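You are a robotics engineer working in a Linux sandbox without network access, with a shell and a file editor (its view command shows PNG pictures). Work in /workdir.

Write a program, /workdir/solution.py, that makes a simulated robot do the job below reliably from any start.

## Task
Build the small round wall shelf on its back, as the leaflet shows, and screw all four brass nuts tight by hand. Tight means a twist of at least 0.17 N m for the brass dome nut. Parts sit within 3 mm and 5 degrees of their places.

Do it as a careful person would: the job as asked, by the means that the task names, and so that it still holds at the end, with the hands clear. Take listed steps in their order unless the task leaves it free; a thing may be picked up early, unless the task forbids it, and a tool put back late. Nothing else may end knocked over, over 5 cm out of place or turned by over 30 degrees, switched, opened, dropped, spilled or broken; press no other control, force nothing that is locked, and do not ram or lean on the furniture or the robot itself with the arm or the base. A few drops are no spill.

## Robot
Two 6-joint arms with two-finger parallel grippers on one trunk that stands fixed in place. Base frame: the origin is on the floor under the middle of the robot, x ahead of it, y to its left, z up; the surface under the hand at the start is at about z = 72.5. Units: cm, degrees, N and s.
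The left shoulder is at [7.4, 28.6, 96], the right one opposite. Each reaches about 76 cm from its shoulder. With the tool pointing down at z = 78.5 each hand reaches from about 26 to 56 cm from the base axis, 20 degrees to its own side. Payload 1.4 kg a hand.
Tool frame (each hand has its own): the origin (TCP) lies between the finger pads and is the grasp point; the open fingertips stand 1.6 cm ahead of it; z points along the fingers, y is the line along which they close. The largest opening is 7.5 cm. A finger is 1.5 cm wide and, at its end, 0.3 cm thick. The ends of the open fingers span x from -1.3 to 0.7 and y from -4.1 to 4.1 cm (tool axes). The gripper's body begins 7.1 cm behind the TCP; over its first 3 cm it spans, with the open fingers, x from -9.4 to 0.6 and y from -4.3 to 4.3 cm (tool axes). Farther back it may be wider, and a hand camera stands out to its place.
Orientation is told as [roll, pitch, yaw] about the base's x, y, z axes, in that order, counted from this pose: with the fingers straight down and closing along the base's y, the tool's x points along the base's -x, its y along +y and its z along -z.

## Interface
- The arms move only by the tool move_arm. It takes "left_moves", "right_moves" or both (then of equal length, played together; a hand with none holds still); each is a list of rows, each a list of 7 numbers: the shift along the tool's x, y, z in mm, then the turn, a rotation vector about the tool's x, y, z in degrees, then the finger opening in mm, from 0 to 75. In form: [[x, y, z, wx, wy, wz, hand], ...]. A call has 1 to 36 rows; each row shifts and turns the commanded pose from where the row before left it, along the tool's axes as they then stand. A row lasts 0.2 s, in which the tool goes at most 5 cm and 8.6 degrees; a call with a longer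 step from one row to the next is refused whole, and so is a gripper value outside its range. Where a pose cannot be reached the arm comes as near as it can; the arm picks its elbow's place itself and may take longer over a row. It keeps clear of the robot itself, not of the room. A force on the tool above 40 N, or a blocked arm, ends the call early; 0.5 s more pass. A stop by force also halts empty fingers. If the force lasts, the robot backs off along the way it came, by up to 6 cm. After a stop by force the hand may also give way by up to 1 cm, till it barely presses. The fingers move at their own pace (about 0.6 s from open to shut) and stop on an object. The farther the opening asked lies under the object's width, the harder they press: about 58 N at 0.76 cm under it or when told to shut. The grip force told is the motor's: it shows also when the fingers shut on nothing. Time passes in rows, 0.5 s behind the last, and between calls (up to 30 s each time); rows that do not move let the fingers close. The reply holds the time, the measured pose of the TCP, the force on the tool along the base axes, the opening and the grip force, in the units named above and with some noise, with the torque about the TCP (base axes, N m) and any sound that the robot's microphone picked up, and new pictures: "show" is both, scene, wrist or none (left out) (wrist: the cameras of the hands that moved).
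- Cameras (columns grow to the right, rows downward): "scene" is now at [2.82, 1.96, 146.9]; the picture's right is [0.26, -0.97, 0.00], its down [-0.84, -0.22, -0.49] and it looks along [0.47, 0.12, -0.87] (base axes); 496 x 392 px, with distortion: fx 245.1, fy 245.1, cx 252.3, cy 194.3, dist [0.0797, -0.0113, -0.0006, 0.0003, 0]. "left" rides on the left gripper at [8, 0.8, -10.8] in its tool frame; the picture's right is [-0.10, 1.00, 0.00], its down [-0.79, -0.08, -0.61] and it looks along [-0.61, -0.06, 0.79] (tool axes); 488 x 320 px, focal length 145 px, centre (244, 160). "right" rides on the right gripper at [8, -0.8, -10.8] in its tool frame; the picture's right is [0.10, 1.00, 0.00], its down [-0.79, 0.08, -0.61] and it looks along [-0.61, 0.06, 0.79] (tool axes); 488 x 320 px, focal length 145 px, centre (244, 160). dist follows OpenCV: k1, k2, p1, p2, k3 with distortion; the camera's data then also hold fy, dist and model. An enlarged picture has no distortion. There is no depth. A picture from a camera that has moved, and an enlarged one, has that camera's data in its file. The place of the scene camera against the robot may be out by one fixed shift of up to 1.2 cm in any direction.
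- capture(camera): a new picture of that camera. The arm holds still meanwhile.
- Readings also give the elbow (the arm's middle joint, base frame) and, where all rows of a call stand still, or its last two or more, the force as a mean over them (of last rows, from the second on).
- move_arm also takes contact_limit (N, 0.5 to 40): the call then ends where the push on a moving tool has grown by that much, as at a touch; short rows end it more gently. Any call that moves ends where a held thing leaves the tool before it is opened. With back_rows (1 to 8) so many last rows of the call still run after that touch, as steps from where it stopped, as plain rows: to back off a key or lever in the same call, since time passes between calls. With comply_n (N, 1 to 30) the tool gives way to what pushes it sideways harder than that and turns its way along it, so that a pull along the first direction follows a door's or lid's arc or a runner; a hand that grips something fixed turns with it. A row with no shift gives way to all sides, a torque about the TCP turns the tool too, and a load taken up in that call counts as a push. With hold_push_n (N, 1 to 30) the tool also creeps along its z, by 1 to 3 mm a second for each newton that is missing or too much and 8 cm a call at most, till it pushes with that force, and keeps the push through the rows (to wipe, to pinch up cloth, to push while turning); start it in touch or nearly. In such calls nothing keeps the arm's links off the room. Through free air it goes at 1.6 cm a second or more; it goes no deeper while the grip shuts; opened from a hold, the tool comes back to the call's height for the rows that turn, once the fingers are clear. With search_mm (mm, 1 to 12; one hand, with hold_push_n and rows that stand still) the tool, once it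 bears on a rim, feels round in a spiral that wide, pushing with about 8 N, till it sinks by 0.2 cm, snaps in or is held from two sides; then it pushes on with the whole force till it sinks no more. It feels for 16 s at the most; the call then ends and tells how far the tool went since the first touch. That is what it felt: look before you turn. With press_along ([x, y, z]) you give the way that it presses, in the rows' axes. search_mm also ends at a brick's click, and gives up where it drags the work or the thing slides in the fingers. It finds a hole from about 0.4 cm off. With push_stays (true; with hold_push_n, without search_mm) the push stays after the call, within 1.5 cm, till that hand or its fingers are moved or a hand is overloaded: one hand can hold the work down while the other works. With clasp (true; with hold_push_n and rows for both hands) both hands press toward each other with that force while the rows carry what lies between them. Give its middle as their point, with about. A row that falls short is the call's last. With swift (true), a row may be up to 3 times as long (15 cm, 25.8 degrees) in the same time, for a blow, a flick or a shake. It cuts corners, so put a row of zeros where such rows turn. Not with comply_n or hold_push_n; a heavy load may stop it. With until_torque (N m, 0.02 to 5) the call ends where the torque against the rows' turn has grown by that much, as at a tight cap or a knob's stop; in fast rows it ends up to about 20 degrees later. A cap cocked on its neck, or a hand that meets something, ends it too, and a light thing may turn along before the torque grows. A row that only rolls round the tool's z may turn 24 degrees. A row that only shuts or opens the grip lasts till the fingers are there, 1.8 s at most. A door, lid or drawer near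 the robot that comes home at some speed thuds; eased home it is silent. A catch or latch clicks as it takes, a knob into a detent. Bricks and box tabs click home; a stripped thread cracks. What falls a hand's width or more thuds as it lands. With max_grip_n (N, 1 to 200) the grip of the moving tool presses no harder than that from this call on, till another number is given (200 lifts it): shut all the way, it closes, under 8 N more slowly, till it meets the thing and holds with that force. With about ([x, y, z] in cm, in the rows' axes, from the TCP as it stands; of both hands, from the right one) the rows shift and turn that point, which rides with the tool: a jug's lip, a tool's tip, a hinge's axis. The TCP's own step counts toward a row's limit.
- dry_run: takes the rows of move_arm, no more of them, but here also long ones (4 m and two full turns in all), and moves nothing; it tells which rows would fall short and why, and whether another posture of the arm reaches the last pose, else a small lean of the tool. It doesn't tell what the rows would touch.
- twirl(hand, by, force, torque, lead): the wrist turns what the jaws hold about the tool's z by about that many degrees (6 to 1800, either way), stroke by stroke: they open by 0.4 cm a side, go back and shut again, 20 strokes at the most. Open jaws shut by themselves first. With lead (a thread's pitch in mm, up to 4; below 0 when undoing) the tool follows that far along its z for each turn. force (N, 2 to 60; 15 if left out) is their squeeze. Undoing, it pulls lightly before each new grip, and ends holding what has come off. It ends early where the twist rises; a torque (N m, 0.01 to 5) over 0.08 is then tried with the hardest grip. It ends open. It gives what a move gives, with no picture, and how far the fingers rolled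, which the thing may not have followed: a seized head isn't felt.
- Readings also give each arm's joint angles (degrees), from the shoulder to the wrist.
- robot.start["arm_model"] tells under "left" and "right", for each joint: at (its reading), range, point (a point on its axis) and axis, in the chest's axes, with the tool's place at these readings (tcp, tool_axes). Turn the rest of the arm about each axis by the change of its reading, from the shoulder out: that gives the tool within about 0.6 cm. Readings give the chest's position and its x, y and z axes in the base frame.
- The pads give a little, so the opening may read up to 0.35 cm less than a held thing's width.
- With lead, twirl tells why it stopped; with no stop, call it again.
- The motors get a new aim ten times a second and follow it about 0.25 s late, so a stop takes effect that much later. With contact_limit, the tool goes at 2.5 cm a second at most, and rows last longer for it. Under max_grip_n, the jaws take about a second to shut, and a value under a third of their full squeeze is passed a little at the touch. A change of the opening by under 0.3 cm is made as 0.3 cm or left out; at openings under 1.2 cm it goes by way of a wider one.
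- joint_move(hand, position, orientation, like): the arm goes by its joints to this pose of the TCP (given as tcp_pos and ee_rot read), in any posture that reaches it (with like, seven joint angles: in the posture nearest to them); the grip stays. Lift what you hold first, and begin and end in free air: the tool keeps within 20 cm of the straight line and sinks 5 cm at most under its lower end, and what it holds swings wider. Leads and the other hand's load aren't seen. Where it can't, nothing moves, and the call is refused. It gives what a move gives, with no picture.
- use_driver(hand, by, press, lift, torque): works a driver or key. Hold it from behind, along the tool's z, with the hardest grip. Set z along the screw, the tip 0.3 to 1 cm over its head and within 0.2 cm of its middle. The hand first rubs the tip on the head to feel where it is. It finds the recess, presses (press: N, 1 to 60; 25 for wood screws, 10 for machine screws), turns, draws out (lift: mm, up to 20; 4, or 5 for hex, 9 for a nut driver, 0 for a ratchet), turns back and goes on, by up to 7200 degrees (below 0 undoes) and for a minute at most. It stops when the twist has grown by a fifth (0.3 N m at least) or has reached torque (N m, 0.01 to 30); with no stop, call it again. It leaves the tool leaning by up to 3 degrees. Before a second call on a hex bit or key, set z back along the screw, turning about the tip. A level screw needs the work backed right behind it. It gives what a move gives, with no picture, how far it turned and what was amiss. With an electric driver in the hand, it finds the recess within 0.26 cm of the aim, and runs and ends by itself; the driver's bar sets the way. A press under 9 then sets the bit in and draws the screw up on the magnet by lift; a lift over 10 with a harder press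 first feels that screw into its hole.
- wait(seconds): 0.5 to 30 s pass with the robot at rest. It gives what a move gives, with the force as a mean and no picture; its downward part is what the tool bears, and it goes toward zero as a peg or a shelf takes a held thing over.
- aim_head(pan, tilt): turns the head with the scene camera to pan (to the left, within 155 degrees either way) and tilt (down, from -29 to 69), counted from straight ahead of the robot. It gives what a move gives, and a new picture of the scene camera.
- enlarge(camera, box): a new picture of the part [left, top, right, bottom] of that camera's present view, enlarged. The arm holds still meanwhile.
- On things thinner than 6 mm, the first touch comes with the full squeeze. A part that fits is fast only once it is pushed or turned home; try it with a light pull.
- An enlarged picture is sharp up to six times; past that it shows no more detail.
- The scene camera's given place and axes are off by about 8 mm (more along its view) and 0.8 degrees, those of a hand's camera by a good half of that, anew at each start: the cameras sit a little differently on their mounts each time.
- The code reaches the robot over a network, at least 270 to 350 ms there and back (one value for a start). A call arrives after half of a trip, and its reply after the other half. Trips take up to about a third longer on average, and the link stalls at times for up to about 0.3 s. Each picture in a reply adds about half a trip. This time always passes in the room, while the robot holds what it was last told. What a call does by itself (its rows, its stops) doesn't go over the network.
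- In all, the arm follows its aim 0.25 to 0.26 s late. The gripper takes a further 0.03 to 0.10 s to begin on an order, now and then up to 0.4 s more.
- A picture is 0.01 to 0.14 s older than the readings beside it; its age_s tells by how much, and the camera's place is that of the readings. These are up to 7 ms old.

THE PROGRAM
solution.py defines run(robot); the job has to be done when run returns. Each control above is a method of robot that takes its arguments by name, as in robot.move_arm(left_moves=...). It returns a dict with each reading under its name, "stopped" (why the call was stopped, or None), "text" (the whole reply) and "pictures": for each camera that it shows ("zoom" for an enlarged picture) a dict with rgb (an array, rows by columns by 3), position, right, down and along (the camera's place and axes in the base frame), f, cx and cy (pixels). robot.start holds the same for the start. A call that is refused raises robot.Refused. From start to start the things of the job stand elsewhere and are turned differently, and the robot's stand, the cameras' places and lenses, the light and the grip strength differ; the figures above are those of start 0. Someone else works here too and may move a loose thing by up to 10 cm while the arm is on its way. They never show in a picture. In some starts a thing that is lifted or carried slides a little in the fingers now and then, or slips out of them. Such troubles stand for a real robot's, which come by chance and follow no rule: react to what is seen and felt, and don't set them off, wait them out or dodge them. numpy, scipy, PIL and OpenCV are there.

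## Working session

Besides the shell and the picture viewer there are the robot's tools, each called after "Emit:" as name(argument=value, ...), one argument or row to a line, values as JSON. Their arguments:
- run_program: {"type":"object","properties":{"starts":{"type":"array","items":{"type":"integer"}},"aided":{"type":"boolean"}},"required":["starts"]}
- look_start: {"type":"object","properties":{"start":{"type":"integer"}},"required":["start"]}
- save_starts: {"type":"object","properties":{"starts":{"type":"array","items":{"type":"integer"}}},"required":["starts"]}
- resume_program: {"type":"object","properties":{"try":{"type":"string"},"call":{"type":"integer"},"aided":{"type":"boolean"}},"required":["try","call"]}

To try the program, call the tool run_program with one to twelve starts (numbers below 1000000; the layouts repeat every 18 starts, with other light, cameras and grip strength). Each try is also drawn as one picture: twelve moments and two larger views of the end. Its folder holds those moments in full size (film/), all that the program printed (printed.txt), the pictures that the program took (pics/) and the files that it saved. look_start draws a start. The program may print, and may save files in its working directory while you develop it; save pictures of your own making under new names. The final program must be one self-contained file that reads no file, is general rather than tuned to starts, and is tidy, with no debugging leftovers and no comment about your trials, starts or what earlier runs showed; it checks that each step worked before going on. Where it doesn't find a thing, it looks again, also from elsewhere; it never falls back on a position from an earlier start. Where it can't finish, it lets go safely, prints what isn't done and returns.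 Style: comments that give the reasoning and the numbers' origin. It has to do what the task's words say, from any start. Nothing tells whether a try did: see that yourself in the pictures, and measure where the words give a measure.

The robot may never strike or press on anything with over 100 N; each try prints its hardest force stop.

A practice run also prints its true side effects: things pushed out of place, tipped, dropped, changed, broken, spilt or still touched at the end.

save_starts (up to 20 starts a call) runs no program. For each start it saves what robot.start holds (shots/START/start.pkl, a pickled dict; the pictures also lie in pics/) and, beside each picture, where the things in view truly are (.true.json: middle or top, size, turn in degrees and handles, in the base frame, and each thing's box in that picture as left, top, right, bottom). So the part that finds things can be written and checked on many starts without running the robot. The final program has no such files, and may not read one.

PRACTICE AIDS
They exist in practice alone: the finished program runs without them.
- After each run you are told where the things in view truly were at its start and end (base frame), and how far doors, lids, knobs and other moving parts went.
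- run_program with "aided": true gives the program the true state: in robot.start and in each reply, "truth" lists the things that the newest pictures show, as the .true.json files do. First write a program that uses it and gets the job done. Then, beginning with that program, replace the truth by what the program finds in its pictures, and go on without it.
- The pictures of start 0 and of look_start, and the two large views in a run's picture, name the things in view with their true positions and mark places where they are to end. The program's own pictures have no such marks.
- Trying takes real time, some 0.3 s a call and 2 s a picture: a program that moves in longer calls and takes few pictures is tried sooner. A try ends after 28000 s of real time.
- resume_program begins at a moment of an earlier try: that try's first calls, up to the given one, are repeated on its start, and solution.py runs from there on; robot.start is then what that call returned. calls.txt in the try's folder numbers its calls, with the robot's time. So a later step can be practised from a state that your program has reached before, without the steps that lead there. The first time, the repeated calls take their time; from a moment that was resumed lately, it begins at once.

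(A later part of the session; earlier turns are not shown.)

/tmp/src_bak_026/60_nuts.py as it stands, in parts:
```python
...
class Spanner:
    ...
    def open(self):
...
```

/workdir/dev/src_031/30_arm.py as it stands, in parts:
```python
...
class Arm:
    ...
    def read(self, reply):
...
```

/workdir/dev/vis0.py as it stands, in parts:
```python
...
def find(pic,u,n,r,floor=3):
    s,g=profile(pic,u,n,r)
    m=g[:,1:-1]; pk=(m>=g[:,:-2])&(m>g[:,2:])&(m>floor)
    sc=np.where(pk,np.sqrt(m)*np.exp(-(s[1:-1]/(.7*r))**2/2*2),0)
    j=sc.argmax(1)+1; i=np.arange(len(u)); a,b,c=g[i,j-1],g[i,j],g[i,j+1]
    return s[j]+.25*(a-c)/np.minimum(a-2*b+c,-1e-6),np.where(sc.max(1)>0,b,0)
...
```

```bash
cd /workdir; sed -n 645,682p runs/031_start62/notes.txt | cut -c1-230; echo; sed -n 505,524p runs/031_start66/notes.txt | cut -c1-230
```

```text
[606 1230s 2264] direct right yaw -5 lean 20 cost 0 [ 45.45 -33.27  74.02] room 1.88 [ -7.1   33.95 117.51   7.32  87.25  -4.46]
[606 1230s 2264] travel right [ -7.09  30.15 116.55  12.04  87.26  -4.46] room 3.3
[608 1234s 2267] fit0608_196 0.1s 0.71/73 1.00/6 0.79/66 | [-0.03 -0.   -0.02  0.01  0.04 -0.03] [ 0.   -0.    0.01 -0.01 -0.1   0.  ]
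[608 1234s 2267]    settle [ 0.34  0.02  0.47 -0.08 -0.5   0.22]
[609 1236s 2268]       step [ 0.    0.   -1.04  0.97 -0.22 -0.24] got [-0.   -0.03 -0.77  0.68 -0.16 -0.24]
[609 1236s 2268]    settle [ 0.05  0.02  0.19 -0.13 -0.37 -0.05]
[611 1238s 2270] fit0611_197 0.2s 0.59/91 1.00/8 0.82/62 | [ 0.01 -0.01  0.01  0.   -0.04  0.01] [ 0.01 -0.    0.01  0.03 -0.05  0.  ]
[611 1238s 2271]    settle [ 0.03  0.02 -0.23 -0.1   0.02 -0.07]
[612 1241s 2272]       step [ 0.    0.    1.   -1.7  -0.01  0.16] got [ 0.04 -0.02  0.67 -1.13 -0.02  0.08]
[612 1241s 2272]    settle [ 0.02 -0.02 -0.09 -0.08  0.51 -0.04]
[613 1243s 2278] width 2.24
[614 1243s 2279] fit0614_198 0.1s 0.66/96 0.88/8 0.97/33 | [ 0.01 -0.04  0.01 -0.03 -0.03 -0.05] [ 0.    0.    0.04 -0.03  0.02  0.01]
[614 1243s 2279] in hand [0.13 0.   1.45] height -0.01 tilt 0.2
[615 1246s 2286] travel right [ 38.21  20.84  95.03  62.03  66.74 -95.81] room 2.5
[619 1254s 2303] fit0619_199 0.9s 0.94/729 0.19/31 0.42/72 0.92/2048 0.61/221 0.91/336 0.81/222 0.81/606 0.00/3 0.81/36 0.45/11 0.43/7 0.35/31 0.89/66 | [-0.07 -0.   -0.04  0.06  0.04  0.08] [-0.    0.   -0.01 -0.03 -0.21  0.01] [
[621 1262s 2311]    settle [ 0.19  0.03 -1.08  0.62 -0.83  0.08]
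[622 1264s 2314]       step [ 0.    0.    2.42 -3.14  0.19  1.54] got [-0.01 -0.04  2.18 -2.98  0.11  1.41]
[622 1264s 2314]    settle [ 0.   -0.05 -0.18 -0.4   0.64  1.41]
[623 1265s 2316]       step [ 0.    0.    0.33 -0.5   0.05  1.17] got [ 0.02  0.02  0.41 -0.5   0.05  1.61]
[623 1265s 2316]    settle [ 0.07  0.02  0.02 -0.24  0.52  2.9 ]
[624 1267s 2318]       step [ 0.    0.    0.   -0.23  0.06  0.43] got [ 0.01  0.02  0.01 -0.16  0.06  0.17]
[624 1267s 2318]    settle [ 0.02 -0.01  0.03 -0.26  0.64  3.06]
[626 1267s 2321] fit0626_200 0.3s 0.97/407 0.91/1000 0.00/26 0.93/239 0.91/79 0.89/375 0.89/18 0.86/35 | [ 0.02 -0.04  0.01 -0.07  0.   -0.07] [ 0.    0.    0.   -0.01  0.08  0.  ] [ 0.    0.    0.    0.   -0.   -0.02]
[626 1267s 2321]    settle [ 0.    0.05  0.02 -0.11  0.68  3.11]
[626 1267s 2321] pre [ 0.    0.05  0.02 -0.11  0.68  3.11] bias [ 0.01 -0.16 -0.15 -0.07 -0.06 -0.21]
[629 1271s 2333] fit0629_201 0.3s 0.96/435 0.91/929 0.00/27 0.91/243 0.91/77 0.85/364 0.74/19 0.77/35 | [-0.    0.    0.03  0.   -0.02  0.01] [ 0.    0.   -0.   -0.02  0.06  0.01] [-0.   -0.   -0.    0.    0.   -0.01]
[629 1271s 2333] DIP to 0.8 push 2 [0.14] rel [-0.   -0.08 -0.09 -0.54 -3.13] lack [ 0.01  0.94  0.    0.01  0.03 -0.02]
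[632 1275s 2352] fit0632_202 0.3s 0.96/397 0.90/922 0.00/28 0.94/234 0.92/75 0.84/365 0.68/19 0.74/35 | [-0.    0.01  0.01 -0.02 -0.02  0.  ] [ 0.    0.   -0.   -0.01  0.05  0.  ] [ 0.01 -0.01  0.    0.    0.    0.01]
[632 1275s 2352] DIP to 0.8 push 4 [0.13] rel [ 0.01 -0.09 -0.11 -0.54 -3.12] lack [ 0.09  1.02  0.03 -0.06  0.06  0.1 ]
[633 1286s 2399] STROKE 0.12 by 177 '' [ 0.03 -0.08  0.01] 2.24 [0.21 0.2  0.1 ]
[636 1295s 2406] SWUNG [0.06 0.01 0.01]
[640 1297s 2411] fit0640_203 0.9s 0.95/801 0.39/31 0.92/1732 0.59/172 0.88/352 0.81/232 0.78/599 0.14/7 0.69/36 0.50/12 0.38/8 0.52/33 0.17/122 | [ 0.05 -0.03  0.    0.06 -0.01 -0.22] [-0.01  0.    0.2  -0.02 -0.05 -0.  ] [-0.01  
[640 1297s 2412] fit0640_204 0.9s 0.95/802 0.39/31 0.92/1719 0.60/172 0.88/352 0.81/232 0.78/599 0.00/7 0.69/36 0.50/12 0.38/8 0.52/33 0.16/122 | [ 0.04 -0.03  0.    0.06 -0.01 -0.24] [-0.01 -0.    0.05 -0.02 -0.01 -0.  ] [-0.01  
[640 1297s 2414] fit0640_205 1.0s 0.95/801 0.42/31 0.92/1719 0.61/171 0.88/352 0.81/232 0.78/599 0.14/7 0.69/36 0.50/12 0.38/8 0.52/33 0.15/122 | [ 0.04 -0.03  0.    0.07 -0.01 -0.25] [ 0.04  0.01  0.12 -0.06  0.06  0.  ] [-0.01  
[640 1297s 2414] TROUBLE the near right nut Trouble('the part or the back hoop is not where it was') 
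[640 1297s 2414] travel right [-57.7  19.   82.   77.   90.  -17. ] room 2.8
[642 1310s 2421] fit0642_206 0.2s 0.98/336 0.80/15 0.53/17 0.94/936 0.89/148 0.75/114 1.00/9 1.00/7 1.00/8 1.00/7 0.79/28 0.23/31 | [-0.01  0.04 -0.   -0.    0.    0.06]
[642 1310s 2421] AGAIN 0.91 [41.58  4.88 73.35] 0.8310836176530783 was [41.6   4.84] 0.7677874749838594

[457 745s 1245]    settle [ 0.03  0.02  0.37 -0.18 -0.06 -0.1 ]
[459 747s 1247] fit0459_153 0.2s 0.42/123 1.00/29 0.58/52 | [-0.02 -0.06 -0.   -0.    0.05 -0.08] [ 0.   -0.01 -0.01 -0.02  0.01  0.  ]
[459 747s 1247]    settle [-0.13  0.06 -0.21 -0.11  0.17  0.04]
[460 749s 1248]       step [ 0.    0.    0.    0.62 -0.25 -0.21] got [ 0.02 -0.01 -0.07  0.1  -0.22 -0.17]
[460 749s 1248]    settle [-0.15 -0.01 -0.23 -0.17  0.15 -0.25]
[461 751s 1250]       step [ 0.    0.    0.    0.68 -0.   -0.05] got [ 0.01  0.03 -0.04  0.89 -0.01 -0.12]
[461 751s 1250]    settle [ 0.18 -0.02 -0.04 -0.1  -0.73 -0.37]
[462 753s 1252] width 2.25
[463 753s 1254] fit0463_154 0.2s 0.61/131 0.83/29 0.46/26 | [-0.03 -0.06  0.01 -0.03  0.04 -0.08] [-0.32  0.12 -0.26  0.25  0.47 -0.2 ]
[463 753s 1254] fit0463_155 0.2s 0.63/131 0.90/29 0.46/13 | [-0.09 -0.07  0.01 -0.01  0.09 -0.08] [ 0.3   0.    0.2   0.07 -0.6  -0.06]
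[463 753s 1254] fit0463_156 0.2s 0.64/132 0.90/30 0.69/26 | [-0.14 -0.08  0.01  0.06  0.13 -0.12] [-0.25  0.18 -0.35  0.52  2.17 -0.45]
[463 753s 1254] in hand [-0.17  0.19  1.19] height 0.43 tilt 2.5
[464 756s 1258] travel right [ 22.34  49.38  56.2   43.05  57.36 -42.23] room 2.6
[468 762s 1271] fit0468_157 1.0s 0.90/893 0.69/105 0.62/53 0.61/72 0.63/19 0.90/3221 0.67/461 0.93/525 0.68/531 0.94/271 0.75/32 0.63/19 0.71/21 0.91/11 0.34/90 | [0.01 0.15 0.01 0.32 0.24 0.07] [ 0.06  0.03  0.08 -0.3   0.51  0.3
[468 762s 1272] fit0468_158 1.0s 0.89/897 0.67/105 0.57/53 0.61/72 0.68/19 0.91/3207 0.67/469 0.94/524 0.69/530 0.94/272 0.75/32 0.63/19 0.67/21 0.91/11 0.42/67 | [0.01 0.16 0.01 0.32 0.27 0.03] [ 0.04 -0.12 -0.09  0.71  1.66 -0.5
[468 762s 1274] fit0468_159 1.1s 0.90/913 0.65/105 0.58/53 0.61/72 0.74/19 0.91/3214 0.68/468 0.94/524 0.69/530 0.94/272 0.72/32 0.63/19 0.67/21 0.91/11 0.40/62 | [0.01 0.16 0.01 0.32 0.28 0.03] [ 0.02 -0.3  -0.32  3.19  2.5  -3.3
[468 762s 1274] TROUBLE the far right nut Trouble('the part or the back hoop is not where it was') 
[469 769s 1280] travel right [ -1.25  30.22 121.92 -13.1   89.23   0.1 ] room 2.8
[471 774s 1288] fit0471_160 0.2s 0.86/152 1.00/59 0.44/27 | [-0.09  0.01 -0.05  0.    0.1  -0.01] [ 0.01  0.02 -0.   -0.25 -0.55  0.21]
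[471 774s 1288] fit0471_161 0.2s 0.85/151 1.00/59 0.86/28 | [-0.11  0.01 -0.06  0.02  0.07 -0.02] [ 0.26 -0.22  0.21  0.39 -3.1  -1.11]
```

```bash
cd /workdir; cat > dev/nutstarts.py <<'EOF'
import sys,re,glob
for d in sorted(glob.glob('/workdir/runs/%s_start*'%sys.argv[1])):
    L=open(d+'/notes.txt').read().splitlines()
    k=[i for i,l in enumerate(L) if 'CHECKPOINT the front hoop' in l]
    if not k: continue
    print('==',d[-7:]); buf=[]; n=0
    for l in L[k[0]:]:
        if 'in hand' in l: buf=[l[:l.find(' ')]+' inhand'+l.split('in hand')[1].split('height')[0]]; n=0
        if 'direct' in l: lean=re.search(r'lean (\S+)',l)[1]
        if ' DIP ' in l and buf is not None:
            m=re.search(r'push (\d+) \[(.*?)\] rel \[(.*?)\]',l); r=[float(x) for x in m[3].split()]
            buf.append('p%s:%s(%.2f,%.2f;%.1f,%.1f)'%(m[1],m[2].strip(),*r[:4]))
        if 'SNAG' in l and buf is not None: buf.append('|')
        if 'STROKE' in l and buf: 
            n+=1
            if n==1: buf.append('S'+re.search(r'by (\S+)',l)[1])
        if 'NUT turned' in l and buf:
            buf.append('gap'+re.search(r'gap (\S+)',l)[1]+' z'+re.search(r' z (\S+) tilt (\S+)',l)[1]+' t'+re.search(r' z (\S+) tilt (\S+)',l)[2]); print('L'+lean,' '.join(buf)); buf=None
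        if 'TROUBLE' in l and buf: print('L'+lean,' '.join(buf),'TROUBLE',l[-50:-20]); buf=None
EOF
python3 dev/nutstarts.py 031
```

```text
== start57
L20 [487 inhand [0.12 0.01 1.37]  p2:0.31(-0.02,-0.01;-0.6,-0.4) S179 gap0.58 z87.6 t0
L20 [658 inhand [0.12 0.01 1.4 ]  p2:0.4(-0.09,0.02;-0.1,0.1) S179 gap0.58 z87.6 t0
L25 [829 inhand [ 0.28 -0.    1.35]  p2:0.33(0.02,0.04;0.3,0.1) S180 gap0.55 z87.6 t0
L25 [978 inhand [0.04 0.   1.45]  p2:0.16(0.01,-0.05;0.2,0.3) p4:0.17(0.00,-0.04;0.3,0.3) S117 gap0.59 z87.6 t0
== start58
L20 [424 inhand [0.18 0.   1.33]  p2:0.32(-0.02,-0.03;-0.7,-0.6) S149 gap0.52 z87.6 t0
L20 [609 inhand [0.1  0.   1.38]  p2:0.12(0.05,-0.03;-0.1,-0.2) p4:0.11(0.06,-0.02;-0.2,-0.1) | p2:0.12(0.08,-0.05;-0.6,0.2) p4:0.12(0.07,-0.05;-0.6,0.2) | p2:0.35(-0.08,-0.01;-0.7,1.0) S183 gap0.60 z87.6 t0
L45 [812 inhand [0.26 0.04 1.43]  p2:0.09(-0.03,0.02;0.0,0.3) p4:0.31(0.09,0.18;0.9,0.2) S163 gap0.56 z87.6 t0
L20 [1042 inhand [0.13 0.02 1.28]  p2:0.28(-0.00,-0.03;0.2,1.0) p4:0.27(-0.00,-0.02;0.4,1.4) S179 gap0.59 z87.6 t0
== start61
L20 [508 inhand [ 0.17 -0.02  1.31]  p2:0.19(0.03,-0.07;0.6,-0.1) p4:0.19(0.02,-0.06;0.5,0.1) S177 gap0.57 z87.6 t0
L20 [672 inhand [ 0.04 -0.    1.41]  p2:0.29(-0.04,0.02;-0.5,-0.5) S178 gap0.61 z87.6 t0
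L20 [890 inhand [ 0.22 -0.    1.38]  p2:0.3(0.05,0.08;0.2,-0.2) S178 gap0.59 z87.6 t0
L20 [1071 inhand [0.07 0.01 1.25]  p2:0.21(-0.04,-0.04;0.0,1.4) p4:0.23(-0.05,-0.02;0.3,1.7) S180 gap0.61 z87.6 t0
== start62
L20 [433 inhand [ 0.23 -0.01  1.36]  p2:0.31(-0.06,-0.02;-0.2,-0.2) S178 gap0.58 z87.6 t0
L20 [594 inhand [ 0.05 -0.    1.36]  TROUBLE  nut Dropped('a part slipped o
L20 [614 inhand [0.13 0.   1.45]  p2:0.14(-0.00,-0.08;-0.1,-0.5) p4:0.13(0.01,-0.09;-0.1,-0.5) S177 TROUBLE ('the part or the back hoop is
L15 [656 inhand [0.2  0.   1.27]  p2:0.28(-0.01,-0.01;0.1,-0.2) S177 gap0.62 z87.6 t0
L20 [879 inhand [0.24 0.01 1.3 ]  p2:0.34(0.04,0.01;-0.1,0.3) S179 gap0.57 z87.6 t0
L20 [1255 inhand [ 0.14 -0.03  1.55]  TROUBLE  nut Dropped('a part slipped o
== start64
L20 [431 inhand [0.1  0.   1.46]  p2:0.32(-0.07,-0.00;-0.6,-0.5) S177 gap0.55 z87.6 t0
L20 [613 inhand [0.2  0.   1.35]  p2:0.25(-0.05,0.01;-0.3,-0.2) p4:0.25(-0.06,0.02;-0.4,-0.1) S178 gap0.63 z87.6 t0
L40 [805 inhand [ 0.06 -0.03  1.56]  p2:0.08(-0.04,0.11;0.9,0.2) p4:0.09(-0.04,0.13;1.7,0.3) | p2:0.31(0.02,0.14;0.4,0.6) S181 gap0.55 z87.6 t0
L20 [1017 inhand [0.15 0.   1.32]  p2:0.18(-0.04,-0.06;1.2,0.6) p4:0.19(-0.04,-0.05;1.7,0.9) S178 gap0.59 z87.6 t0
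== start65
L20 [461 inhand [0.28 0.01 1.29]  p2:0.32(-0.09,-0.03;-0.4,0.0) S177 gap0.55 z87.6 t0
L20 [633 inhand [0.03 0.02 1.44]  p2:0.18(-0.08,-0.02;-0.1,0.1) p4:0.2(-0.09,0.00;-0.5,0.5) S179 gap0.62 z87.6 t0
L30 [798 inhand [0.18 0.   1.35]  p2:0.25(0.08,-0.08;-0.5,0.2) p4:0.26(0.09,-0.09;-0.5,0.3) S118 gap0.58 z87.6 t0
L10 [1052 inhand [0.13 0.01 1.21]  p2:0.27(0.06,0.04;0.6,-0.1) p4:0.25(0.07,0.04;0.6,-0.1) S182 gap0.54 z87.6 t0
== start66
L40 [463 inhand [-0.17  0.19  1.19]  TROUBLE ('the part or the back hoop is
L40 [491 inhand [0.14 0.02 1.51]  p2:0.33(0.07,0.04;0.2,0.1) S88 gap0.59 z87.6 t0
L20 [767 inhand [0.19 0.   1.41]  p2:0.31(0.02,-0.01;-0.0,0.0) S150 gap0.56 z87.6 t0
L20 [974 inhand [ 0.18 -0.    1.32]  p2:0.25(-0.03,0.04;0.6,-0.1) p4:0.27(-0.02,0.06;0.7,-0.0) S121 gap0.59 z87.6 t0
L20 [1222 inhand [ 0.17 -0.01  1.35]  p2:0.3(-0.05,-0.02;-0.3,0.8) S179 gap0.56 z87.6 t0
== start67
L20 [442 inhand [ 0.07 -0.    1.31]  p2:0.28(0.04,-0.05;-0.5,-0.4) S148 gap0.54 z87.6 t0
L20 [636 inhand [0.11 0.   1.35]  p2:0.25(-0.06,-0.10;-0.4,-0.1) p4:0.24(-0.05,-0.10;-0.4,-0.2) S178 TROUBLE ('the part or the back hoop is
L15 [683 inhand [0.14 0.   1.26]  TROUBLE ('the part or the back hoop is
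L15 [739 inhand [ 0.18 -0.    1.3 ]  TROUBLE ('the part or the back hoop is
L10 [793 inhand [0.04 0.01 1.23]  p2:0.28(0.04,-0.03;-0.3,-0.1) S180 gap0.56 z87.6 t0
L45 [956 inhand [ 0.35 -0.01  1.37]  p2:0.21(0.00,0.07;-0.1,0.2) p4:0.21(0.04,0.12;0.5,0.1) S149 TROUBLE ('the part or the back hoop is
== start69
L20 [467 inhand [ 0.23 -0.    1.32]  p2:0.3(-0.03,0.00;-0.7,-0.1) S178 gap0.58 z87.6 t0
L20 [645 inhand [ 0.24 -0.    1.39]  p2:0.31(-0.03,0.00;-0.0,0.1) S179 gap0.57 z87.6 t0
L35 [813 inhand [0.25 0.   1.35]  p2:0.1(-0.03,-0.02;-0.1,0.2) p4:0.34(0.04,0.09;0.2,0.3) S177 gap0.57 z87.6 t0
L25 [996 inhand [ 0.06 -0.01  1.42]  p2:0.35(-0.07,0.05;0.8,0.9) S149 gap0.57 z87.6 t0
== start70
L20 [422 inhand [ 0.17 -0.01  1.35]  p2:0.33(-0.00,-0.04;0.0,-0.2) S147 gap0.53 z87.6 t0
L20 [617 inhand [0.05 0.   1.4 ]  p2:0.35(-0.07,0.00;0.1,0.5) S178 gap0.57 z87.6 t0
L35 [778 inhand [ 0.31 -0.    1.35]  p2:0.28(0.01,0.01;0.2,0.4) S178 gap0.57 z87.6 t0Traceback (most recent call last):
  File "/workdir/dev/nutstarts.py", line 9, in <module>
    if 'direct' in l: lean=re.search(r'lean (\S+)',l)[1]
                           ~~~~~~~~~~~~~~~~~~~~~~~~~~^^^
TypeError: 'NoneType' object is not subscriptable
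```

```bash
cd /workdir; awk -F'[[ ]' '$2>=636 && $2<=770' runs/031_start67/notes.txt | grep -v "settle\|  step" | cut -c1-250
```

```text
[636 1278s 2208] fit0636_183 0.1s 0.62/82 0.81/37 | [ 0.02 -0.05  0.02 -0.03 -0.03 -0.07] [-0.02  0.    0.04 -0.05  0.23  0.02]
[636 1278s 2208] in hand [0.11 0.   1.35] height -0.00 tilt 0.1
[637 1281s 2211] travel right [ 45.31  27.39  85.06  63.51  68.33 -94.27] room 2.6
[641 1289s 2223] fit0641_184 0.8s 0.88/650 0.48/33 0.49/72 0.38/24 0.86/2063 0.69/176 0.90/272 0.23/169 0.52/598 0.53/36 0.55/11 0.40/10 0.54/13 0.86/78 | [-0.04 -0.06 -0.09 -0.15  0.08  0.07] [-0.05  0.02  0.08 -0.17  0.3   0.06] [ 0.   -0.    0.   
[649 1303s 2240] fit0649_185 0.3s 0.83/294 0.90/889 0.18/28 0.95/183 0.19/63 0.47/321 0.28/18 0.84/38 | [ 0.08 -0.07 -0.04 -0.07  0.01 -0.16] [-0.   -0.    0.01  0.01  0.15 -0.01] [-0.    0.    0.   -0.    0.   -0.02]
[654 1309s 2249] fit0654_186 0.3s 0.79/293 0.91/906 0.07/27 0.95/183 0.20/64 0.48/318 0.22/18 0.92/36 | [-0.03 -0.    0.01 -0.02  0.04  0.03] [-0.    0.    0.   -0.04  0.08  0.01] [ 0.    0.   -0.   -0.    0.   -0.02]
[654 1309s 2249] pre [0.   0.03 0.11 0.15 0.32 1.3 ] bias [ 0.06 -0.63  0.5   0.15 -0.23 -0.11]
[657 1313s 2259] fit0657_187 0.3s 0.82/326 0.93/842 0.03/30 0.92/194 0.25/65 0.46/315 0.28/18 0.83/36 | [ 0.04 -0.03  0.02  0.01 -0.03 -0.05] [ 0.   -0.    0.    0.02  0.06 -0.01] [-0.    0.    0.   -0.    0.   -0.01]
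[657 1313s 2259] DIP to 0.8 push 2 [0.25] rel [-0.06 -0.1  -0.4  -0.15 -1.24] lack [-0.1   0.87 -0.09 -0.01  0.01  0.01]
[660 1317s 2273] fit0660_188 0.3s 0.82/299 0.93/835 0.07/30 0.95/183 0.25/61 0.46/313 0.28/18 0.81/36 | [ 0.01 -0.02  0.01 -0.01 -0.   -0.02] [ 0.   -0.    0.    0.02  0.04 -0.01] [ 0.    0.   -0.   -0.    0.   -0.01]
[660 1317s 2273] DIP to 0.8 push 4 [0.24] rel [-0.05 -0.1  -0.41 -0.22 -1.23] lack [-0.03  0.86 -0.01  0.03 -0.01 -0.02]
[661 1328s 2305] STROKE 0.12 by 178 '' [-0.07 -0.01  0.05] 2.38 [-0.2   0.3   0.04]
[664 1337s 2316] SWUNG [-0.24 -0.15  0.11]
[668 1339s 2321] fit0668_189 0.9s 0.83/653 0.59/34 0.90/1768 0.10/79 0.89/291 0.20/165 0.52/614 0.44/36 0.83/12 0.20/10 0.44/16 0.20/122 | [-0.04 -0.05 -0.07 -0.15  0.1   0.04] [ 0.    0.    0.14 -0.02  0.03  0.  ] [-0.   -0.01  0.   -0.    0.    0.0
[668 1339s 2322] fit0668_190 0.9s 0.82/658 0.59/34 0.90/1771 0.10/79 0.89/291 0.20/165 0.52/614 0.44/36 0.83/12 0.20/10 0.44/16 0.22/122 | [-0.04 -0.05 -0.07 -0.16  0.11  0.06] [ 0.02  0.01  0.16 -0.05  0.11  0.  ] [-0.   -0.01  0.   -0.    0.    0.1
[668 1339s 2324] fit0668_191 1.0s 0.83/688 0.59/34 0.90/1765 0.11/79 0.89/291 0.18/165 0.52/614 0.44/36 0.83/12 0.20/10 0.38/16 0.22/122 | [-0.04 -0.05 -0.07 -0.16  0.11  0.05] [ 0.03  0.01  0.18 -0.08  0.2   0.  ] [-0.   -0.01  0.01 -0.01  0.    0.0
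[668 1339s 2324] TROUBLE the near right nut Trouble('the part or the back hoop is not where it was') 
[668 1339s 2324] travel right [-57.7  19.   82.   77.   90.  -17. ] room 2.8
[670 1352s 2333] fit0670_192 0.2s 0.92/365 0.60/15 0.53/17 0.93/926 0.92/146 0.88/121 1.00/8 1.00/7 1.00/7 0.88/8 0.89/27 0.29/31 | [-0.02  0.02 -0.   -0.    0.   -0.13]
[670 1352s 2333] AGAIN 0.90 [39.94  8.34 73.36] -0.26441842117293685 was [39.96  8.33] -0.1380367652229084
[671 1352s 2334] fit0671_193 0.3s 0.90/641 0.75/28 0.58/31 0.97/1626 0.46/255 0.77/218 1.00/13 1.00/14 1.00/11 0.92/13 0.82/51 0.24/54 | [ 0.   -0.01 -0.   -0.    0.    0.11]
[672 1352s 2335] fit0672_194 0.0s 0.26/65 | [ 0.01 -0.01  0.03  0.02  0.01  0.  ]
[672 1352s 2335] fit0672_195 0.0s 0.14/65 | [-0.03 -0.   -0.07 -0.01 -0.03 -0.  ]
[672 1352s 2335] fit0672_196 0.0s 0.14/65 | [-0.   -0.   -0.    0.01 -0.01 -0.  ]
[672 1352s 2335] SHOWS nut (1, -1) 0.26 [-6.99 -9.41 12.82]
[672 1352s 2337] stances right (1, -1) {0: (22, 47, 180), 5: (20, 47, 180), 10: (17, 47, 180), 15: (14, 47, 180), 20: (12, 47, 180), 25: (14, 47, 180), 30: (17, 47, 180), 35: (20, 47, 180), 40: (22, 47, 180), 45: (24, 47, 180)}
[673 1352s 2340] loose n0.89(26.7,-32.9) n0.89(34.4,-32.0)
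[673 1352s 2341] travel right [ -2.46  12.16 134.52  16.    90.12  -0.69] room 2.5
[675 1362s 2345] fit0675_197 0.1s 0.94/97 0.84/73 | [ 0.1  -0.03  0.07  0.01 -0.21 -0.13]
[675 1362s 2346] loose n0.86(33.8,-31.8) n0.89(26.7,-32.9)
[675 1362s 2346] fit0675_198 0.1s 0.91/65 | [ 0.26  0.01  0.   -0.04 -0.05 -0.  ]
[675 1362s 2346] identify nut 0.91 tilt 0 [ 34.13 -31.81  74.02] [-0.  0.  1.]
[675 1362s 2346] direct right yaw -4 lean 15 cost 2 [ 34.13 -31.81  74.02] room 1.62 [ -2.04  21.85 138.27   2.94  90.12  -0.71]
[675 1362s 2346] travel right [ -2.06  16.74 137.1    9.13  90.11  -0.72] room 3.3
[677 1366s 2349] fit0677_199 0.1s 0.93/42 0.86/66 | [-0.01 -0.03 -0.01 -0.01  0.02 -0.06] [ 0.   -0.    0.   -0.02 -0.03  0.  ]
[680 1371s 2353] fit0680_200 0.1s 0.75/52 0.91/11 0.77/66 | [-0.01 -0.04  0.   -0.03  0.01 -0.08] [-0.   -0.    0.01 -0.02 -0.03  0.  ]
[682 1376s 2357] width 2.34
[683 1376s 2358] fit0683_201 0.1s 0.63/35 0.96/27 0.91/43 | [-0.02  0.04 -0.01  0.04  0.02  0.06] [ 0.02  0.   -0.09 -0.04 -0.46  0.01]
[683 1376s 2358] in hand [0.14 0.   1.26] height 0.08 tilt 0.5
[684 1379s 2361] travel right [ 48.07  27.48  84.81  63.07  74.06 -91.37] room 2.7
[688 1387s 2375] fit0688_202 0.8s 0.75/691 0.65/34 0.54/72 0.91/1784 0.77/252 0.87/268 0.13/204 0.62/605 0.50/34 0.75/12 0.00/7 0.35/17 0.82/84 | [-0.05  0.01 -0.09 -0.1  -0.04  0.04] [-0.01 -0.01  0.01  0.05 -0.17 -0.01] [ 0.02 -0.01 -0.   -0.   -0.
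[699 1409s 2446] fit0699_203 0.3s 0.82/309 0.42/33 0.83/882 0.00/24 0.94/172 0.18/45 0.56/324 0.82/17 0.64/42 | [ 0.08 -0.02  0.13  0.14 -0.09 -0.2 ] [ 0.   -0.    0.01 -0.05 -0.25  0.01] [ 0.01  0.   -0.   -0.    0.    0.03]
[708 1424s 2526] fit0708_204 0.3s 0.62/344 0.86/835 0.32/22 0.92/185 0.16/51 0.54/364 0.71/17 0.17/41 | [ 0.14 -0.1  -0.   -0.03 -0.04 -0.25] [-0.01 -0.   -0.01  0.02  0.01 -0.  ] [-0.    0.01  0.   -0.    0.   -0.01]
[708 1424s 2526] fit0708_205 0.6s 0.85/344 0.94/829 0.08/25 0.92/185 0.10/51 0.57/370 0.41/17 0.26/50 | [ 0.26 -0.25  0.24 -0.03 -0.29 -0.41] [ 0.12 -0.01  0.11 -0.01 -1.5  -0.03] [-0.    0.01 -0.   -0.    0.   -0.1 ]
[708 1424s 2527] fit0708_206 0.6s 0.84/345 0.94/842 0.08/25 0.92/185 0.12/51 0.56/369 0.35/17 0.38/42 | [ 0.27 -0.26  0.26 -0.09 -0.3  -0.35] [-0.11  0.   -0.09  0.   -4.51  0.  ] [-0.    0.01 -0.   -0.    0.   -0.07]
[711 1424s 2550] fit0711_207 0.8s 0.82/778 0.36/33 0.50/6 0.86/1638 0.62/168 0.87/266 0.12/183 0.67/652 0.00/3 0.88/34 0.64/11 0.70/30 0.44/84 | [ 0.22 -0.14  0.17 -0.16 -0.39 -0.23] [-0.05  0.   -0.03 -0.1  -0.08  0.02] [-0.    0.01 -0.    0.   -0. 
[711 1424s 2551] fit0711_208 0.9s 0.87/780 0.39/33 0.93/1617 0.61/170 0.87/264 0.13/183 0.52/653 0.00/4 0.50/34 0.64/11 0.43/30 0.28/94 | [ 0.23 -0.23  0.18 -0.13 -0.37 -0.23] [ 0.07 -0.01  0.02  0.17 -1.36 -0.04] [-0.    0.01  0.   -0.    0.   -0.07
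[711 1424s 2553] fit0711_209 1.0s 0.87/779 0.39/33 0.26/70 0.91/1652 0.62/170 0.88/264 0.14/182 0.52/653 0.00/4 0.50/34 0.64/11 0.43/30 0.36/74 | [ 0.23 -0.23  0.19 -0.13 -0.37 -0.22] [-0.65  0.02 -0.17 -0.25 -3.31  0.06] [-0.    0.01  0.   -0.   -0.
[711 1424s 2553] TROUBLE the near right nut Trouble('the part or the back hoop is not where it was') 
[711 1424s 2553] travel right [ -2.12  13.05 135.06  15.06  90.08  -0.7 ] room 2.8
[713 1440s 2583] fit0713_210 0.2s 0.96/46 0.92/65 0.39/38 | [ 0.14 -0.08  0.04 -0.07 -0.23 -0.15] [-0.03  0.   -0.02 -0.05 -0.02  0.01]
[713 1440s 2583] fit0713_211 0.2s 0.93/46 0.92/65 0.41/37 | [ 0.15 -0.08  0.04 -0.08 -0.24 -0.15] [ 0.07  0.    0.07  0.    0.08 -0.  ]
[713 1440s 2583] fit0713_212 0.2s 0.93/46 0.89/65 0.89/37 | [ 0.16 -0.08  0.04 -0.09 -0.26 -0.13] [ -0.31   0.01   0.09  -0.51 -16.65  -0.25]
[722 1461s 2625] travel right [-57.7  19.   82.   77.   90.  -17. ] room 4.2
[724 1465s 2632] fit0724_213 0.2s 0.91/363 0.67/15 0.71/17 0.59/17 0.93/944 0.89/146 0.87/121 1.00/8 1.00/7 1.00/7 1.00/8 0.81/27 | [-0.03  0.04 -0.   -0.    0.   -0.21]
[724 1465s 2632] AGAIN 0.91 [39.94  8.36 73.36] -0.29388373081230024 was [39.96  8.32] -0.08258670556535867
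[725 1465s 2633] fit0725_214 0.3s 0.90/636 0.68/28 0.71/31 0.61/31 0.97/1658 0.46/255 0.78/217 1.00/13 0.93/14 1.00/11 0.92/13 0.86/51 | [-0.   -0.01 -0.   -0.    0.    0.12]
[726 1465s 2634] fit0726_215 0.0s 0.23/65 | [0.01 0.   0.03 0.01 0.01 0.  ]
[726 1465s 2634] fit0726_216 0.0s 0.18/65 | [-0.02 -0.   -0.05  0.   -0.02 -0.  ]
[726 1465s 2635] fit0726_217 0.0s 0.18/65 | [-0.01  0.   -0.02 -0.   -0.01 -0.  ]
[726 1465s 2635] SHOWS nut (1, -1) 0.23 [-6.99 -9.4  12.82]
[726 1465s 2637] stances right (1, -1) {0: (22, 47, 180), 5: (20, 47, 180), 10: (17, 47, 180), 15: (14, 47, 180), 20: (12, 47, 180), 25: (14, 47, 180), 30: (17, 47, 180), 35: (20, 47, 180), 40: (22, 47, 180), 45: (24, 47, 180)}
[727 1465s 2639] loose n0.90(33.2,-31.8) n0.90(26.3,-33.2)
[727 1465s 2640] travel right [ -1.86  10.37 136.63  17.88  97.84  28.95] room 2.5
[729 1476s 2644] fit0729_218 0.1s 0.94/100 | [ 0.09 -0.14  0.07 -0.16 -0.18 -0.19]
[729 1476s 2645] fit0729_219 0.2s 0.94/100 | [ 0.09 -0.14  0.07 -0.16 -0.18 -0.19]
[729 1476s 2645] fit0729_220 0.2s 0.94/100 | [ 0.09 -0.14  0.07 -0.16 -0.18 -0.19]
[729 1476s 2645] loose n0.83(33.0,-31.7) n0.68(26.3,-33.2)
[729 1476s 2645] fit0729_221 0.1s 0.92/66 | [-0.28  0.19 -0.02  0.05  0.04 -0.  ]
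[729 1476s 2645] identify nut 0.92 tilt 0 [ 32.84 -31.54  74.  ] [ 0. -0.  1.]
[729 1476s 2645] direct right yaw -3 lean 15 cost 4 [ 32.84 -31.54  74.  ] room 1.10 [ -1.59  19.95 141.41   1.59  90.12  -0.57]
[729 1476s 2645] travel right [ -1.6   14.54 140.19   8.11  90.12  -0.59] room 3.3
[731 1481s 2649] fit0731_222 0.2s 0.71/34 0.58/50 | [-0.1  -0.06 -0.01 -0.13  0.15 -0.04] [ 0.03 -0.07 -0.03 -0.01 -0.09  0.  ]
[735 1488s 2660] fit0735_223 0.1s 0.73/37 0.64/50 | [-0.04  0.   -0.    0.04  0.04 -0.16] [ 0.01 -0.05 -0.   -0.09 -0.1   0.  ]
[738 1495s 2672] width 2.24
[739 1495s 2673] fit0739_224 0.1s 0.68/37 1.00/15 0.67/39 | [ 0.07 -0.02  0.03  0.02 -0.12 -0.06] [ 0.06 -0.   -0.08 -0.06 -0.32  0.02]
[739 1495s 2673] in hand [ 0.18 -0.    1.3 ] height 0.03 tilt 0.6
[740 1498s 2677] travel right [ 48.29  27.18  85.17  62.67  74.34 -91.17] room 2.7
[744 1506s 2694] fit0744_225 0.8s 0.82/679 0.51/35 0.57/72 0.90/1716 0.75/265 0.92/294 0.14/217 0.52/586 0.47/34 0.83/12 0.20/5 0.58/12 0.90/78 | [-0.04 -0.03 -0.07 -0.05  0.14  0.09] [ 0.02 -0.   -0.05  0.04  0.05 -0.01] [ 0.01 -0.01  0.   -0.    0.
[755 1528s 2763] fit0755_226 0.3s 0.80/319 0.69/36 0.92/884 0.04/25 0.88/177 0.13/46 0.54/318 0.24/17 0.85/41 | [ 0.05 -0.07  0.2   0.13 -0.08 -0.18] [ 0.01  0.   -0.01 -0.02 -0.11  0.01] [ 0.01  0.   -0.   -0.    0.    0.01]
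[759 1539s 2800] STOPPED stopped in row 6 (right hand): the force on the tool passed its limit at 52 N (the readings are from after the stop); the commanded pose is now the measured one [] [ 47.58  31.02  85.97  59.77  77.39 -90.44]
[764 1545s 2835] fit0764_227 0.3s 0.66/316 0.77/576 0.41/29 0.85/196 0.11/37 0.46/359 0.00/7 0.14/43 | [ 0.09  0.03  0.08  0.15 -0.17  0.  ] [ 0.01 -0.    0.   -0.    0.01  0.  ] [ 0.   -0.   -0.   -0.    0.   -0.01]
[764 1545s 2836] fit0764_228 0.6s 0.81/322 0.00/14 0.90/585 0.41/29 0.85/196 0.11/37 0.59/369 0.19/57 | [ 0.34 -0.12  0.08  0.2  -0.21 -0.47] [ 0.18 -0.    0.03  0.08 -1.09 -0.02] [-0.  -0.   0.  -0.   0.  -0.1]
[764 1545s 2837] fit0764_229 0.7s 0.79/323 0.90/589 0.43/30 0.85/196 0.11/38 0.60/372 0.67/9 0.46/50 | [ 0.39 -0.14  0.13  0.25 -0.1  -0.5 ] [-0.45 -0.03 -0.11 -0.18  0.14  0.06] [-0.   -0.    0.   -0.    0.   -0.09]
[767 1545s 2852] fit0767_230 0.9s 0.87/806 0.33/3 0.91/1109 0.23/56 0.88/225 0.12/152 0.48/603 0.20/5 0.33/6 0.58/12 0.37/41 0.27/92 | [ 0.26 -0.08 -0.04 -0.1  -0.35 -0.18] [-0.05  0.   -0.04  0.01 -0.09 -0.  ] [-0.   -0.    0.   -0.    0.   -0.04]
[767 1545s 2853] fit0767_231 0.9s 0.87/806 0.33/3 0.17/18 0.90/1113 0.27/56 0.88/225 0.12/152 0.50/601 0.20/5 0.58/12 0.37/41 0.25/100 | [ 0.26 -0.08 -0.04 -0.11 -0.36 -0.19] [ 0.05 -0.01  0.02 -0.01 -0.66 -0.  ] [-0.   -0.    0.   -0.    0.   -0.05]
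[767 1545s 2855] fit0767_232 1.0s 0.87/806 0.33/3 0.90/1106 0.33/57 0.88/224 0.12/152 0.50/600 0.20/5 0.58/12 0.39/41 0.40/104 | [ 0.26 -0.08 -0.03 -0.11 -0.37 -0.19] [-0.    0.06 -0.12  0.2  -4.85  0.08] [-0.   -0.    0.   -0.   -0.   -0.05]
[767 1545s 2855] TROUBLE the near right nut Trouble('the part or the back hoop is not where it was') 
[767 1545s 2855] travel right [ -1.64  11.04 137.95  14.06  90.17  -1.07] room 2.8
[769 1561s 2880] fit0769_233 0.2s 0.90/48 0.92/60 0.29/38 | [ 0.17  0.02  0.02  0.03 -0.25  0.02] [-0.03  0.   -0.03  0.03 -0.03 -0.01]
[769 1561s 2880] fit0769_234 0.2s 0.90/48 0.92/60 0.27/41 | [ 0.19  0.02  0.01 -0.   -0.28  0.1 ] [ 0.25 -0.    0.19  0.01 -0.64 -0.  ]
[769 1561s 2880] fit0769_235 0.2s 0.90/48 0.92/60 0.52/31 | [ 0.21  0.03  0.01 -0.04 -0.31  0.17] [-0.5  -0.04 -0.09  0.05  4.59  0.07]
```

View /workdir/runs/031_start67/fit0660_188.jpg

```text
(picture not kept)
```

View /workdir/runs/031_start67/fit0668_189.jpg

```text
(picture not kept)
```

```bash
cd /workdir; awk -F'[[ ]' '($2>=588 && $2<=600) || ($2>=1235 && $2<=1262)' runs/031_start62/notes.txt | grep -v "settle\|  step\|fit[0-9]" | cut -c1-220; echo; awk -F'[[ ]' '($2>=910 && $2<=965)' runs/031_start71/notes.txt | grep -v "settle\|  step\|fit[0-9]" | cut -c1-220; grep -A12 "^#1257 \|^#596 " runs/031_start62/calls.log | cut -c1-250 | grep -v "^left"
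```

```text
[593 1204s 2238] width 2.37
[594 1204s 2239] in hand [ 0.05 -0.    1.36] height 0.00 tilt 0.1
[595 1207s 2242] travel right [ 38.    20.81  95.33  61.7   66.67 -95.93] room 2.5
[596 1211s 2245] STOPPED stopped in row 8 (right hand): the held thing left the tool; the commanded pose is now the measured one [] [ -9.    15.01 104.33  37.41  87.4   -4.41]
[596 1211s 2245] TROUBLE the near right nut Dropped('a part slipped out of the fingers') 
[598 1214s 2247] travel right [-57.7  19.   82.   77.   90.  -17. ] room 10.5
[1235 2962s 5327] travel left [ 46.71   5.16 116.81  46.09  90.21   0.56] room 2.7
[1237 2967s 5332] loose n0.77(44.7,-4.5) n0.54(35.0,-20.5)
[1237 2967s 5332] travel left [31.83 30.05 83.93 54.08 90.34  0.7 ] room 2.7
[1239 2972s 5337] loose n0.77(44.7,-4.5) n0.54(35.0,-20.5)
[1239 2972s 5338] travel left [24.95 40.02 70.89 41.88 90.76  0.79] room 2.5
[1241 2977s 5342] loose n0.77(44.7,-4.5) n0.54(35.0,-20.5)
[1241 2977s 5342] travel left [  5.55  12.04 136.91  34.54  90.46  26.63] room 2.8
[1243 2983s 5347] loose n0.77(44.7,-4.5) n0.54(35.0,-20.5)
[1243 2983s 5347] travel left [ 4.97 50.   73.85 44.31 90.75  1.07] room 3.4
[1245 2990s 5353] loose n0.77(44.7,-4.5) n0.54(35.0,-20.5)
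[1245 2990s 5354] travel left [-57.7  19.   82.   77.   90.  -17. ] room 3.6
[1246 2996s 5358] travel right [ 16.45  14.3  131.53  22.48  76.55 -48.01] room 2.5
[1248 3001s 5362] loose n0.77(44.7,-4.5) n0.54(35.0,-20.5)
[1248 3001s 5365] identify nut 0.57 tilt 33 [ 35.51 -21.42  74.29] [-0.18 -0.51  0.84]
[1248 3001s 5369] relay right yaw -290 lean 15 cost 23 to [ 43.94 -32.73  73.4 ] [-0.26  0.02 -0.97] set-down 3 room 1.77 [-5.95 60.38 70.59 62.76 88.03 -4.19] pick [ 35.51 -21.42  74.29] room 0.56 [ 14.46  23.35 133.09 
[1248 3001s 5369] travel right [ 14.42  18.85 131.8   19.51  74.99 -57.35] room 3.3
[1254 3019s 5388] width 2.56
[1255 3019s 5391] in hand [ 0.14 -0.03  1.55] height 0.41 tilt 33.2
[1256 3022s 5402] travel right [-6.11 57.7  69.88 66.28 88.11 -4.13] room 3.3
[1257 3025s 5409] STOPPED stopped in row 5 (right hand): the held thing left the tool; the commanded pose is now the measured one [] [ 11.21  17.22 119.86  36.5   76.2  -51.48]
[1257 3025s 5409] TROUBLE the near left nut Dropped('a part slipped out of the fingers') 
[1259 3028s 5411] travel right [-57.7  19.   82.   77.   90.  -17. ] room 4.9
[1262 3034s 5417] AGAIN 0.92 [41.35  5.07 73.36] 0.8748901652780176 was [41.56  4.87] 0.9143433696794514

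[910 1834s 3466] width 2.25
[911 1834s 3467] in hand [ 0.18 -0.01  1.44] height -0.19 tilt 0.1
[912 1837s 3475] travel left [ 24.69  35.53  77.82  59.46 134.54  87.58] room 3.8
[928 1864s 3520] pre [-0.01 -0.04 -0.    0.8  -0.4   1.21] bias [ 0.26 -0.33 -0.46  0.38  0.15  0.18]
[931 1867s 3534] DIP to 0.8 push 2 [0.12] rel [ 0.01  0.12 -0.41  0.49 -1.16] lack [-0.01  0.82 -0.07  0.06 -0.3  -0.02]
[934 1871s 3553] DIP to 0.8 push 4 [0.14] rel [ 0.04  0.18  0.24  0.43 -1.26] lack [-0.11  0.76  0.02 -0.02 -0.6  -0.01]
[935 1882s 3598] STROKE 0.12 by 149 '' [-0.12 -0.02  0.  ] 2.23 [ 0.31 -0.45 -0.  ]
[939 1891s 3609] SWUNG [-0.07  0.02 -0.1 ]
[943 1894s 3616] TROUBLE the far left nut Trouble('the part or the back hoop is not where it was') 
[943 1894s 3617] travel left [-57.7  19.   82.   77.   90.  -17. ] room 2.6
[945 1903s 3624] AGAIN 0.89 [44.43  9.84 73.41] -1.5750071144345126 was [44.42  9.79] -1.6948560765070904
[947 1903s 3627] SHOWS nut (0, 1) 0.28 [ 5.   11.19 13.36]
[947 1903s 3628] stances left (0, 1) {5: (25, -12, 180), 10: (17, -12, 180), 15: (14, -12, 180), 20: (12, -12, 180), 25: (14, -12, 180), 30: (17, -12, 180), 35: (20, -12, 180), 40: (23, -12, 165), 45: (27, -12, 150)}
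[948 1903s 3630] loose n0.90(38.2,-22.9) n0.49(59.1,11.4) n0.46(36.4,20.9)
[948 1903s 3632] travel right [ 11.13  19.76 123.85  18.02  89.12  -2.87] room 2.5
[950 1913s 3637] loose n0.80(37.7,-23.0) n0.49(59.1,11.4) n0.46(36.4,20.9)
[950 1913s 3637] identify nut 0.92 tilt 0 [ 38.02 -22.78  74.03] [-0.  0.  1.]
[950 1913s 3645] relay right yaw 13 lean 15 cost 19 to [ 30.05 -13.4   73.4 ] [ 0.17  0.2  -0.97] set-down 5 room 1.37 [ 33.3   22.13 136.75   3.5   84.81 -17.56] pick [ 38.02 -22.78  74.03] room 0.66 [ 11.5   27.92 126.
[950 1913s 3645] travel right [ 11.49  23.75 125.86  12.17  89.04  -2.96] room 3.3
[957 1933s 3660] width 2.38
[958 1933s 3662] in hand [0.22 0.   1.22] height 0.08 tilt 0.2
[959 1936s 3665] travel right [ 33.28  17.53 135.32   9.37  84.85 -17.5 ] room 3.3
[960 1939s 3669] STOPPED stopped in row 7 (right hand): the held thing left the tool; the commanded pose is now the measured one [] [ 31.59  11.6  132.13  18.32  84.94 -16.91]
[960 1939s 3669] TROUBLE the far left nut Dropped('a part slipped out of the fingers') 
[961 1940s 3670] travel right [-57.7  19.   82.   77.   90.  -17. ] room 4.0
[964 1946s 3675] AGAIN 0.90 [44.43  9.84 73.41] -1.5775193341847447 was [44.43  9.84] -1.518440245313805
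#596 move_arm {'right_moves': 34}
t: 1210.9
right_tcp_pos: [44.18, -35.63, 90.92]
right_ee_rot: [0.7, -23.4, -4.2]
right_wrist_force: [-0.1, -0.1, 0.6]
--
#1257 move_arm {'right_moves': 22}
t: 3024.8
right_tcp_pos: [36.19, -23.38, 82.84]
right_ee_rot: [3.5, -14.8, 63.0]
right_wrist_force: [-0.2, 0.2, 0.1]
```

```bash
cd /workdir; for s in 57 66; do echo == $s; awk '/CHECKPOINT the near left nut/{f=1} f' runs/031_start$s/notes.txt | grep "NUT turned\|STROKE\|CHECKED\|TROUBLE" | sed -e 's/hand off.*TRUE/TRUE/' -e 's/hoop \[.*//' | cut -c1-170; done; echo; grep -B1 -A3 "STROKE 0.12.*torque" runs/031_start57/notes.txt | grep STROKE | cut -c1-170; grep "STROKE 0.34" runs/031_start*/notes.txt | grep -v torque | cut -c1-150
```

```text
== 57
[1230 2637s 5452] TROUBLE the last check of the nuts Trouble('one does not show on its rod') 
[1239 2657s 5475] NUT turned 0 yaw -23 gap 0.05 w 4.8 TRUE yaw -53.0 z 87.0 tilt 0 
[1244 2665s 5483] NUT turned 0 yaw 13 gap 0.04 w 4.8 TRUE yaw -53.0 z 87.0 tilt 0 
[1247 2672s 5496] STROKE 0.34 by 3 'stopped in row 4 (left hand): the torque grew by the amount [ 0.04 -0.01 -0.14] 2.23 [0.09 0.11 0.08]
[1252 2676s 5505] NUT turned 3 yaw 12 gap 0.02 w 4.8 TRUE yaw -56.0 z 87.0 tilt 0 
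[1252 2676s 5505] CHECKED (0, 1) 2.737061812350646
[1259 2693s 5523] NUT turned 0 yaw 43 gap 0.03 w 4.8 TRUE yaw -84.0 z 87.0 tilt 0 
[1264 2700s 5531] NUT turned 0 yaw 77 gap 0.02 w 4.8 TRUE yaw -84.0 z 87.0 tilt 0 
[1266 2706s 5547] STROKE 0.34 by 4 'stopped in row 4 (right hand): the torque grew by the amoun [ 0.    0.02 -0.02] 2.23 [-0.09 -0.18 -0.05]
[1272 2711s 5560] NUT turned 4 yaw 74 gap 0.04 w 4.8 TRUE yaw -84.0 z 87.0 tilt 0 
[1272 2711s 5560] CHECKED (1, -1) 4.306944195796518
[1273 2711s 5561] TROUBLE the last check of the nuts Trouble('one does not show on its rod') 
[1282 2732s 5582] NUT turned 0 yaw 31 gap 0.01 w 4.8 TRUE yaw -151.0 z 87.0 tilt 0 
[1287 2740s 5590] NUT turned 0 yaw 64 gap 0.01 w 4.8 TRUE yaw -151.0 z 87.0 tilt 0 
[1289 2747s 5607] STROKE 0.34 by 16 'stopped in row 9 (right hand): the torque grew by the amoun [-0.01 -0.09 -0.06] 2.23 [-0.11 -0.04  0.07]
[1294 2751s 5614] NUT turned 16 yaw 48 gap -0.01 w 4.8 TRUE yaw -154.0 z 87.0 tilt 0 
[1294 2751s 5614] CHECKED (0, -1) 15.738749486952827
== 66
[1383 2846s 5818] TROUBLE the last check of the nuts Trouble('one does not show on its rod') 
[1392 2863s 5835] NUT turned 0 yaw -13 gap -0.04 w 4.8 TRUE yaw -149.0 z 87.0 tilt 0 
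[1397 2871s 5843] NUT turned 0 yaw 23 gap -0.04 w 4.8 TRUE yaw -149.0 z 87.0 tilt 0 
[1399 2879s 5861] STROKE 0.34 by 20 'stopped in row 11 (left hand): the torque grew by the amoun [ 0.19 -0.08  0.01] 2.22 [ 0.28  0.08 -0.07]
[1404 2882s 5870] NUT turned 20 yaw 4 gap -0.02 w 4.8 TRUE yaw -154.0 z 87.0 tilt 0 
[1404 2882s 5870] CHECKED (0, 1) 20.21517149394478
[1411 2900s 5888] NUT turned 0 yaw 37 gap 0.06 w 4.8 TRUE yaw -55.0 z 87.0 tilt 0 
[1416 2908s 5898] NUT turned 0 yaw 71 gap 0.01 w 4.8 TRUE yaw -55.0 z 87.0 tilt 0 
[1419 2917s 5920] STROKE 0.34 by 17 'stopped in row 9 (right hand): the torque grew by the amoun [ 0.07 -0.12  0.03] 2.22 [0.15 0.33 0.16]
[1424 2921s 5928] NUT turned 17 yaw 55 gap 0.02 w 4.8 TRUE yaw -58.0 z 87.0 tilt 0 
[1424 2921s 5928] CHECKED (1, -1) 16.635674834056147
[1425 2921s 5930] TROUBLE the last check of the nuts Trouble('one does not show on its rod') 
[1434 2941s 5950] NUT turned 0 yaw 29 gap 0.06 w 4.8 TRUE yaw 152.0 z 87.0 tilt 0 
[1439 2949s 5959] NUT turned 0 yaw 62 gap 0.03 w 4.8 TRUE yaw 152.0 z 87.0 tilt 0 
[1442 2959s 5982] STROKE 0.34 by 28 'stopped in row 13 (right hand): the torque grew by the amou [-0.02 -0.08 -0.13] 2.22 [ 0.3   0.25 -0.11]
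[1448 2965s 5992] NUT turned 28 yaw 35 gap 0.05 w 4.8 TRUE yaw 147.0 z 87.0 tilt 0 
[1448 2965s 5992] CHECKED (0, -1) 28.347319822324465

[628 1210s 2211] STROKE 0.12 by 18 'stopped in row 4 (right hand): the torque grew by the amoun [-0.13  0.07 -0.31] 2.23 [-0.06  0.08 -0.06]
[783 1608s 3155] STROKE 0.12 by 179 'stopped in row 29 (right hand): the torque grew by the amou [ 0.04 -0.22  0.01] 2.23 [-0.14 -0.06 -0.15]
[951 2049s 4167] STROKE 0.12 by 176 'stopped in row 27 (left hand): the torque grew by the amoun [-0.05 -0.04 -0.22] 2.23 [-0.02 -0.2   0.09]
[1210 2611s 5397] STROKE 0.12 by 37 'stopped in row 7 (right hand): the torque grew by the amoun [ 0.02  0.03 -0.24] 2.35 [-0.03 -0.03 -0.04]
```

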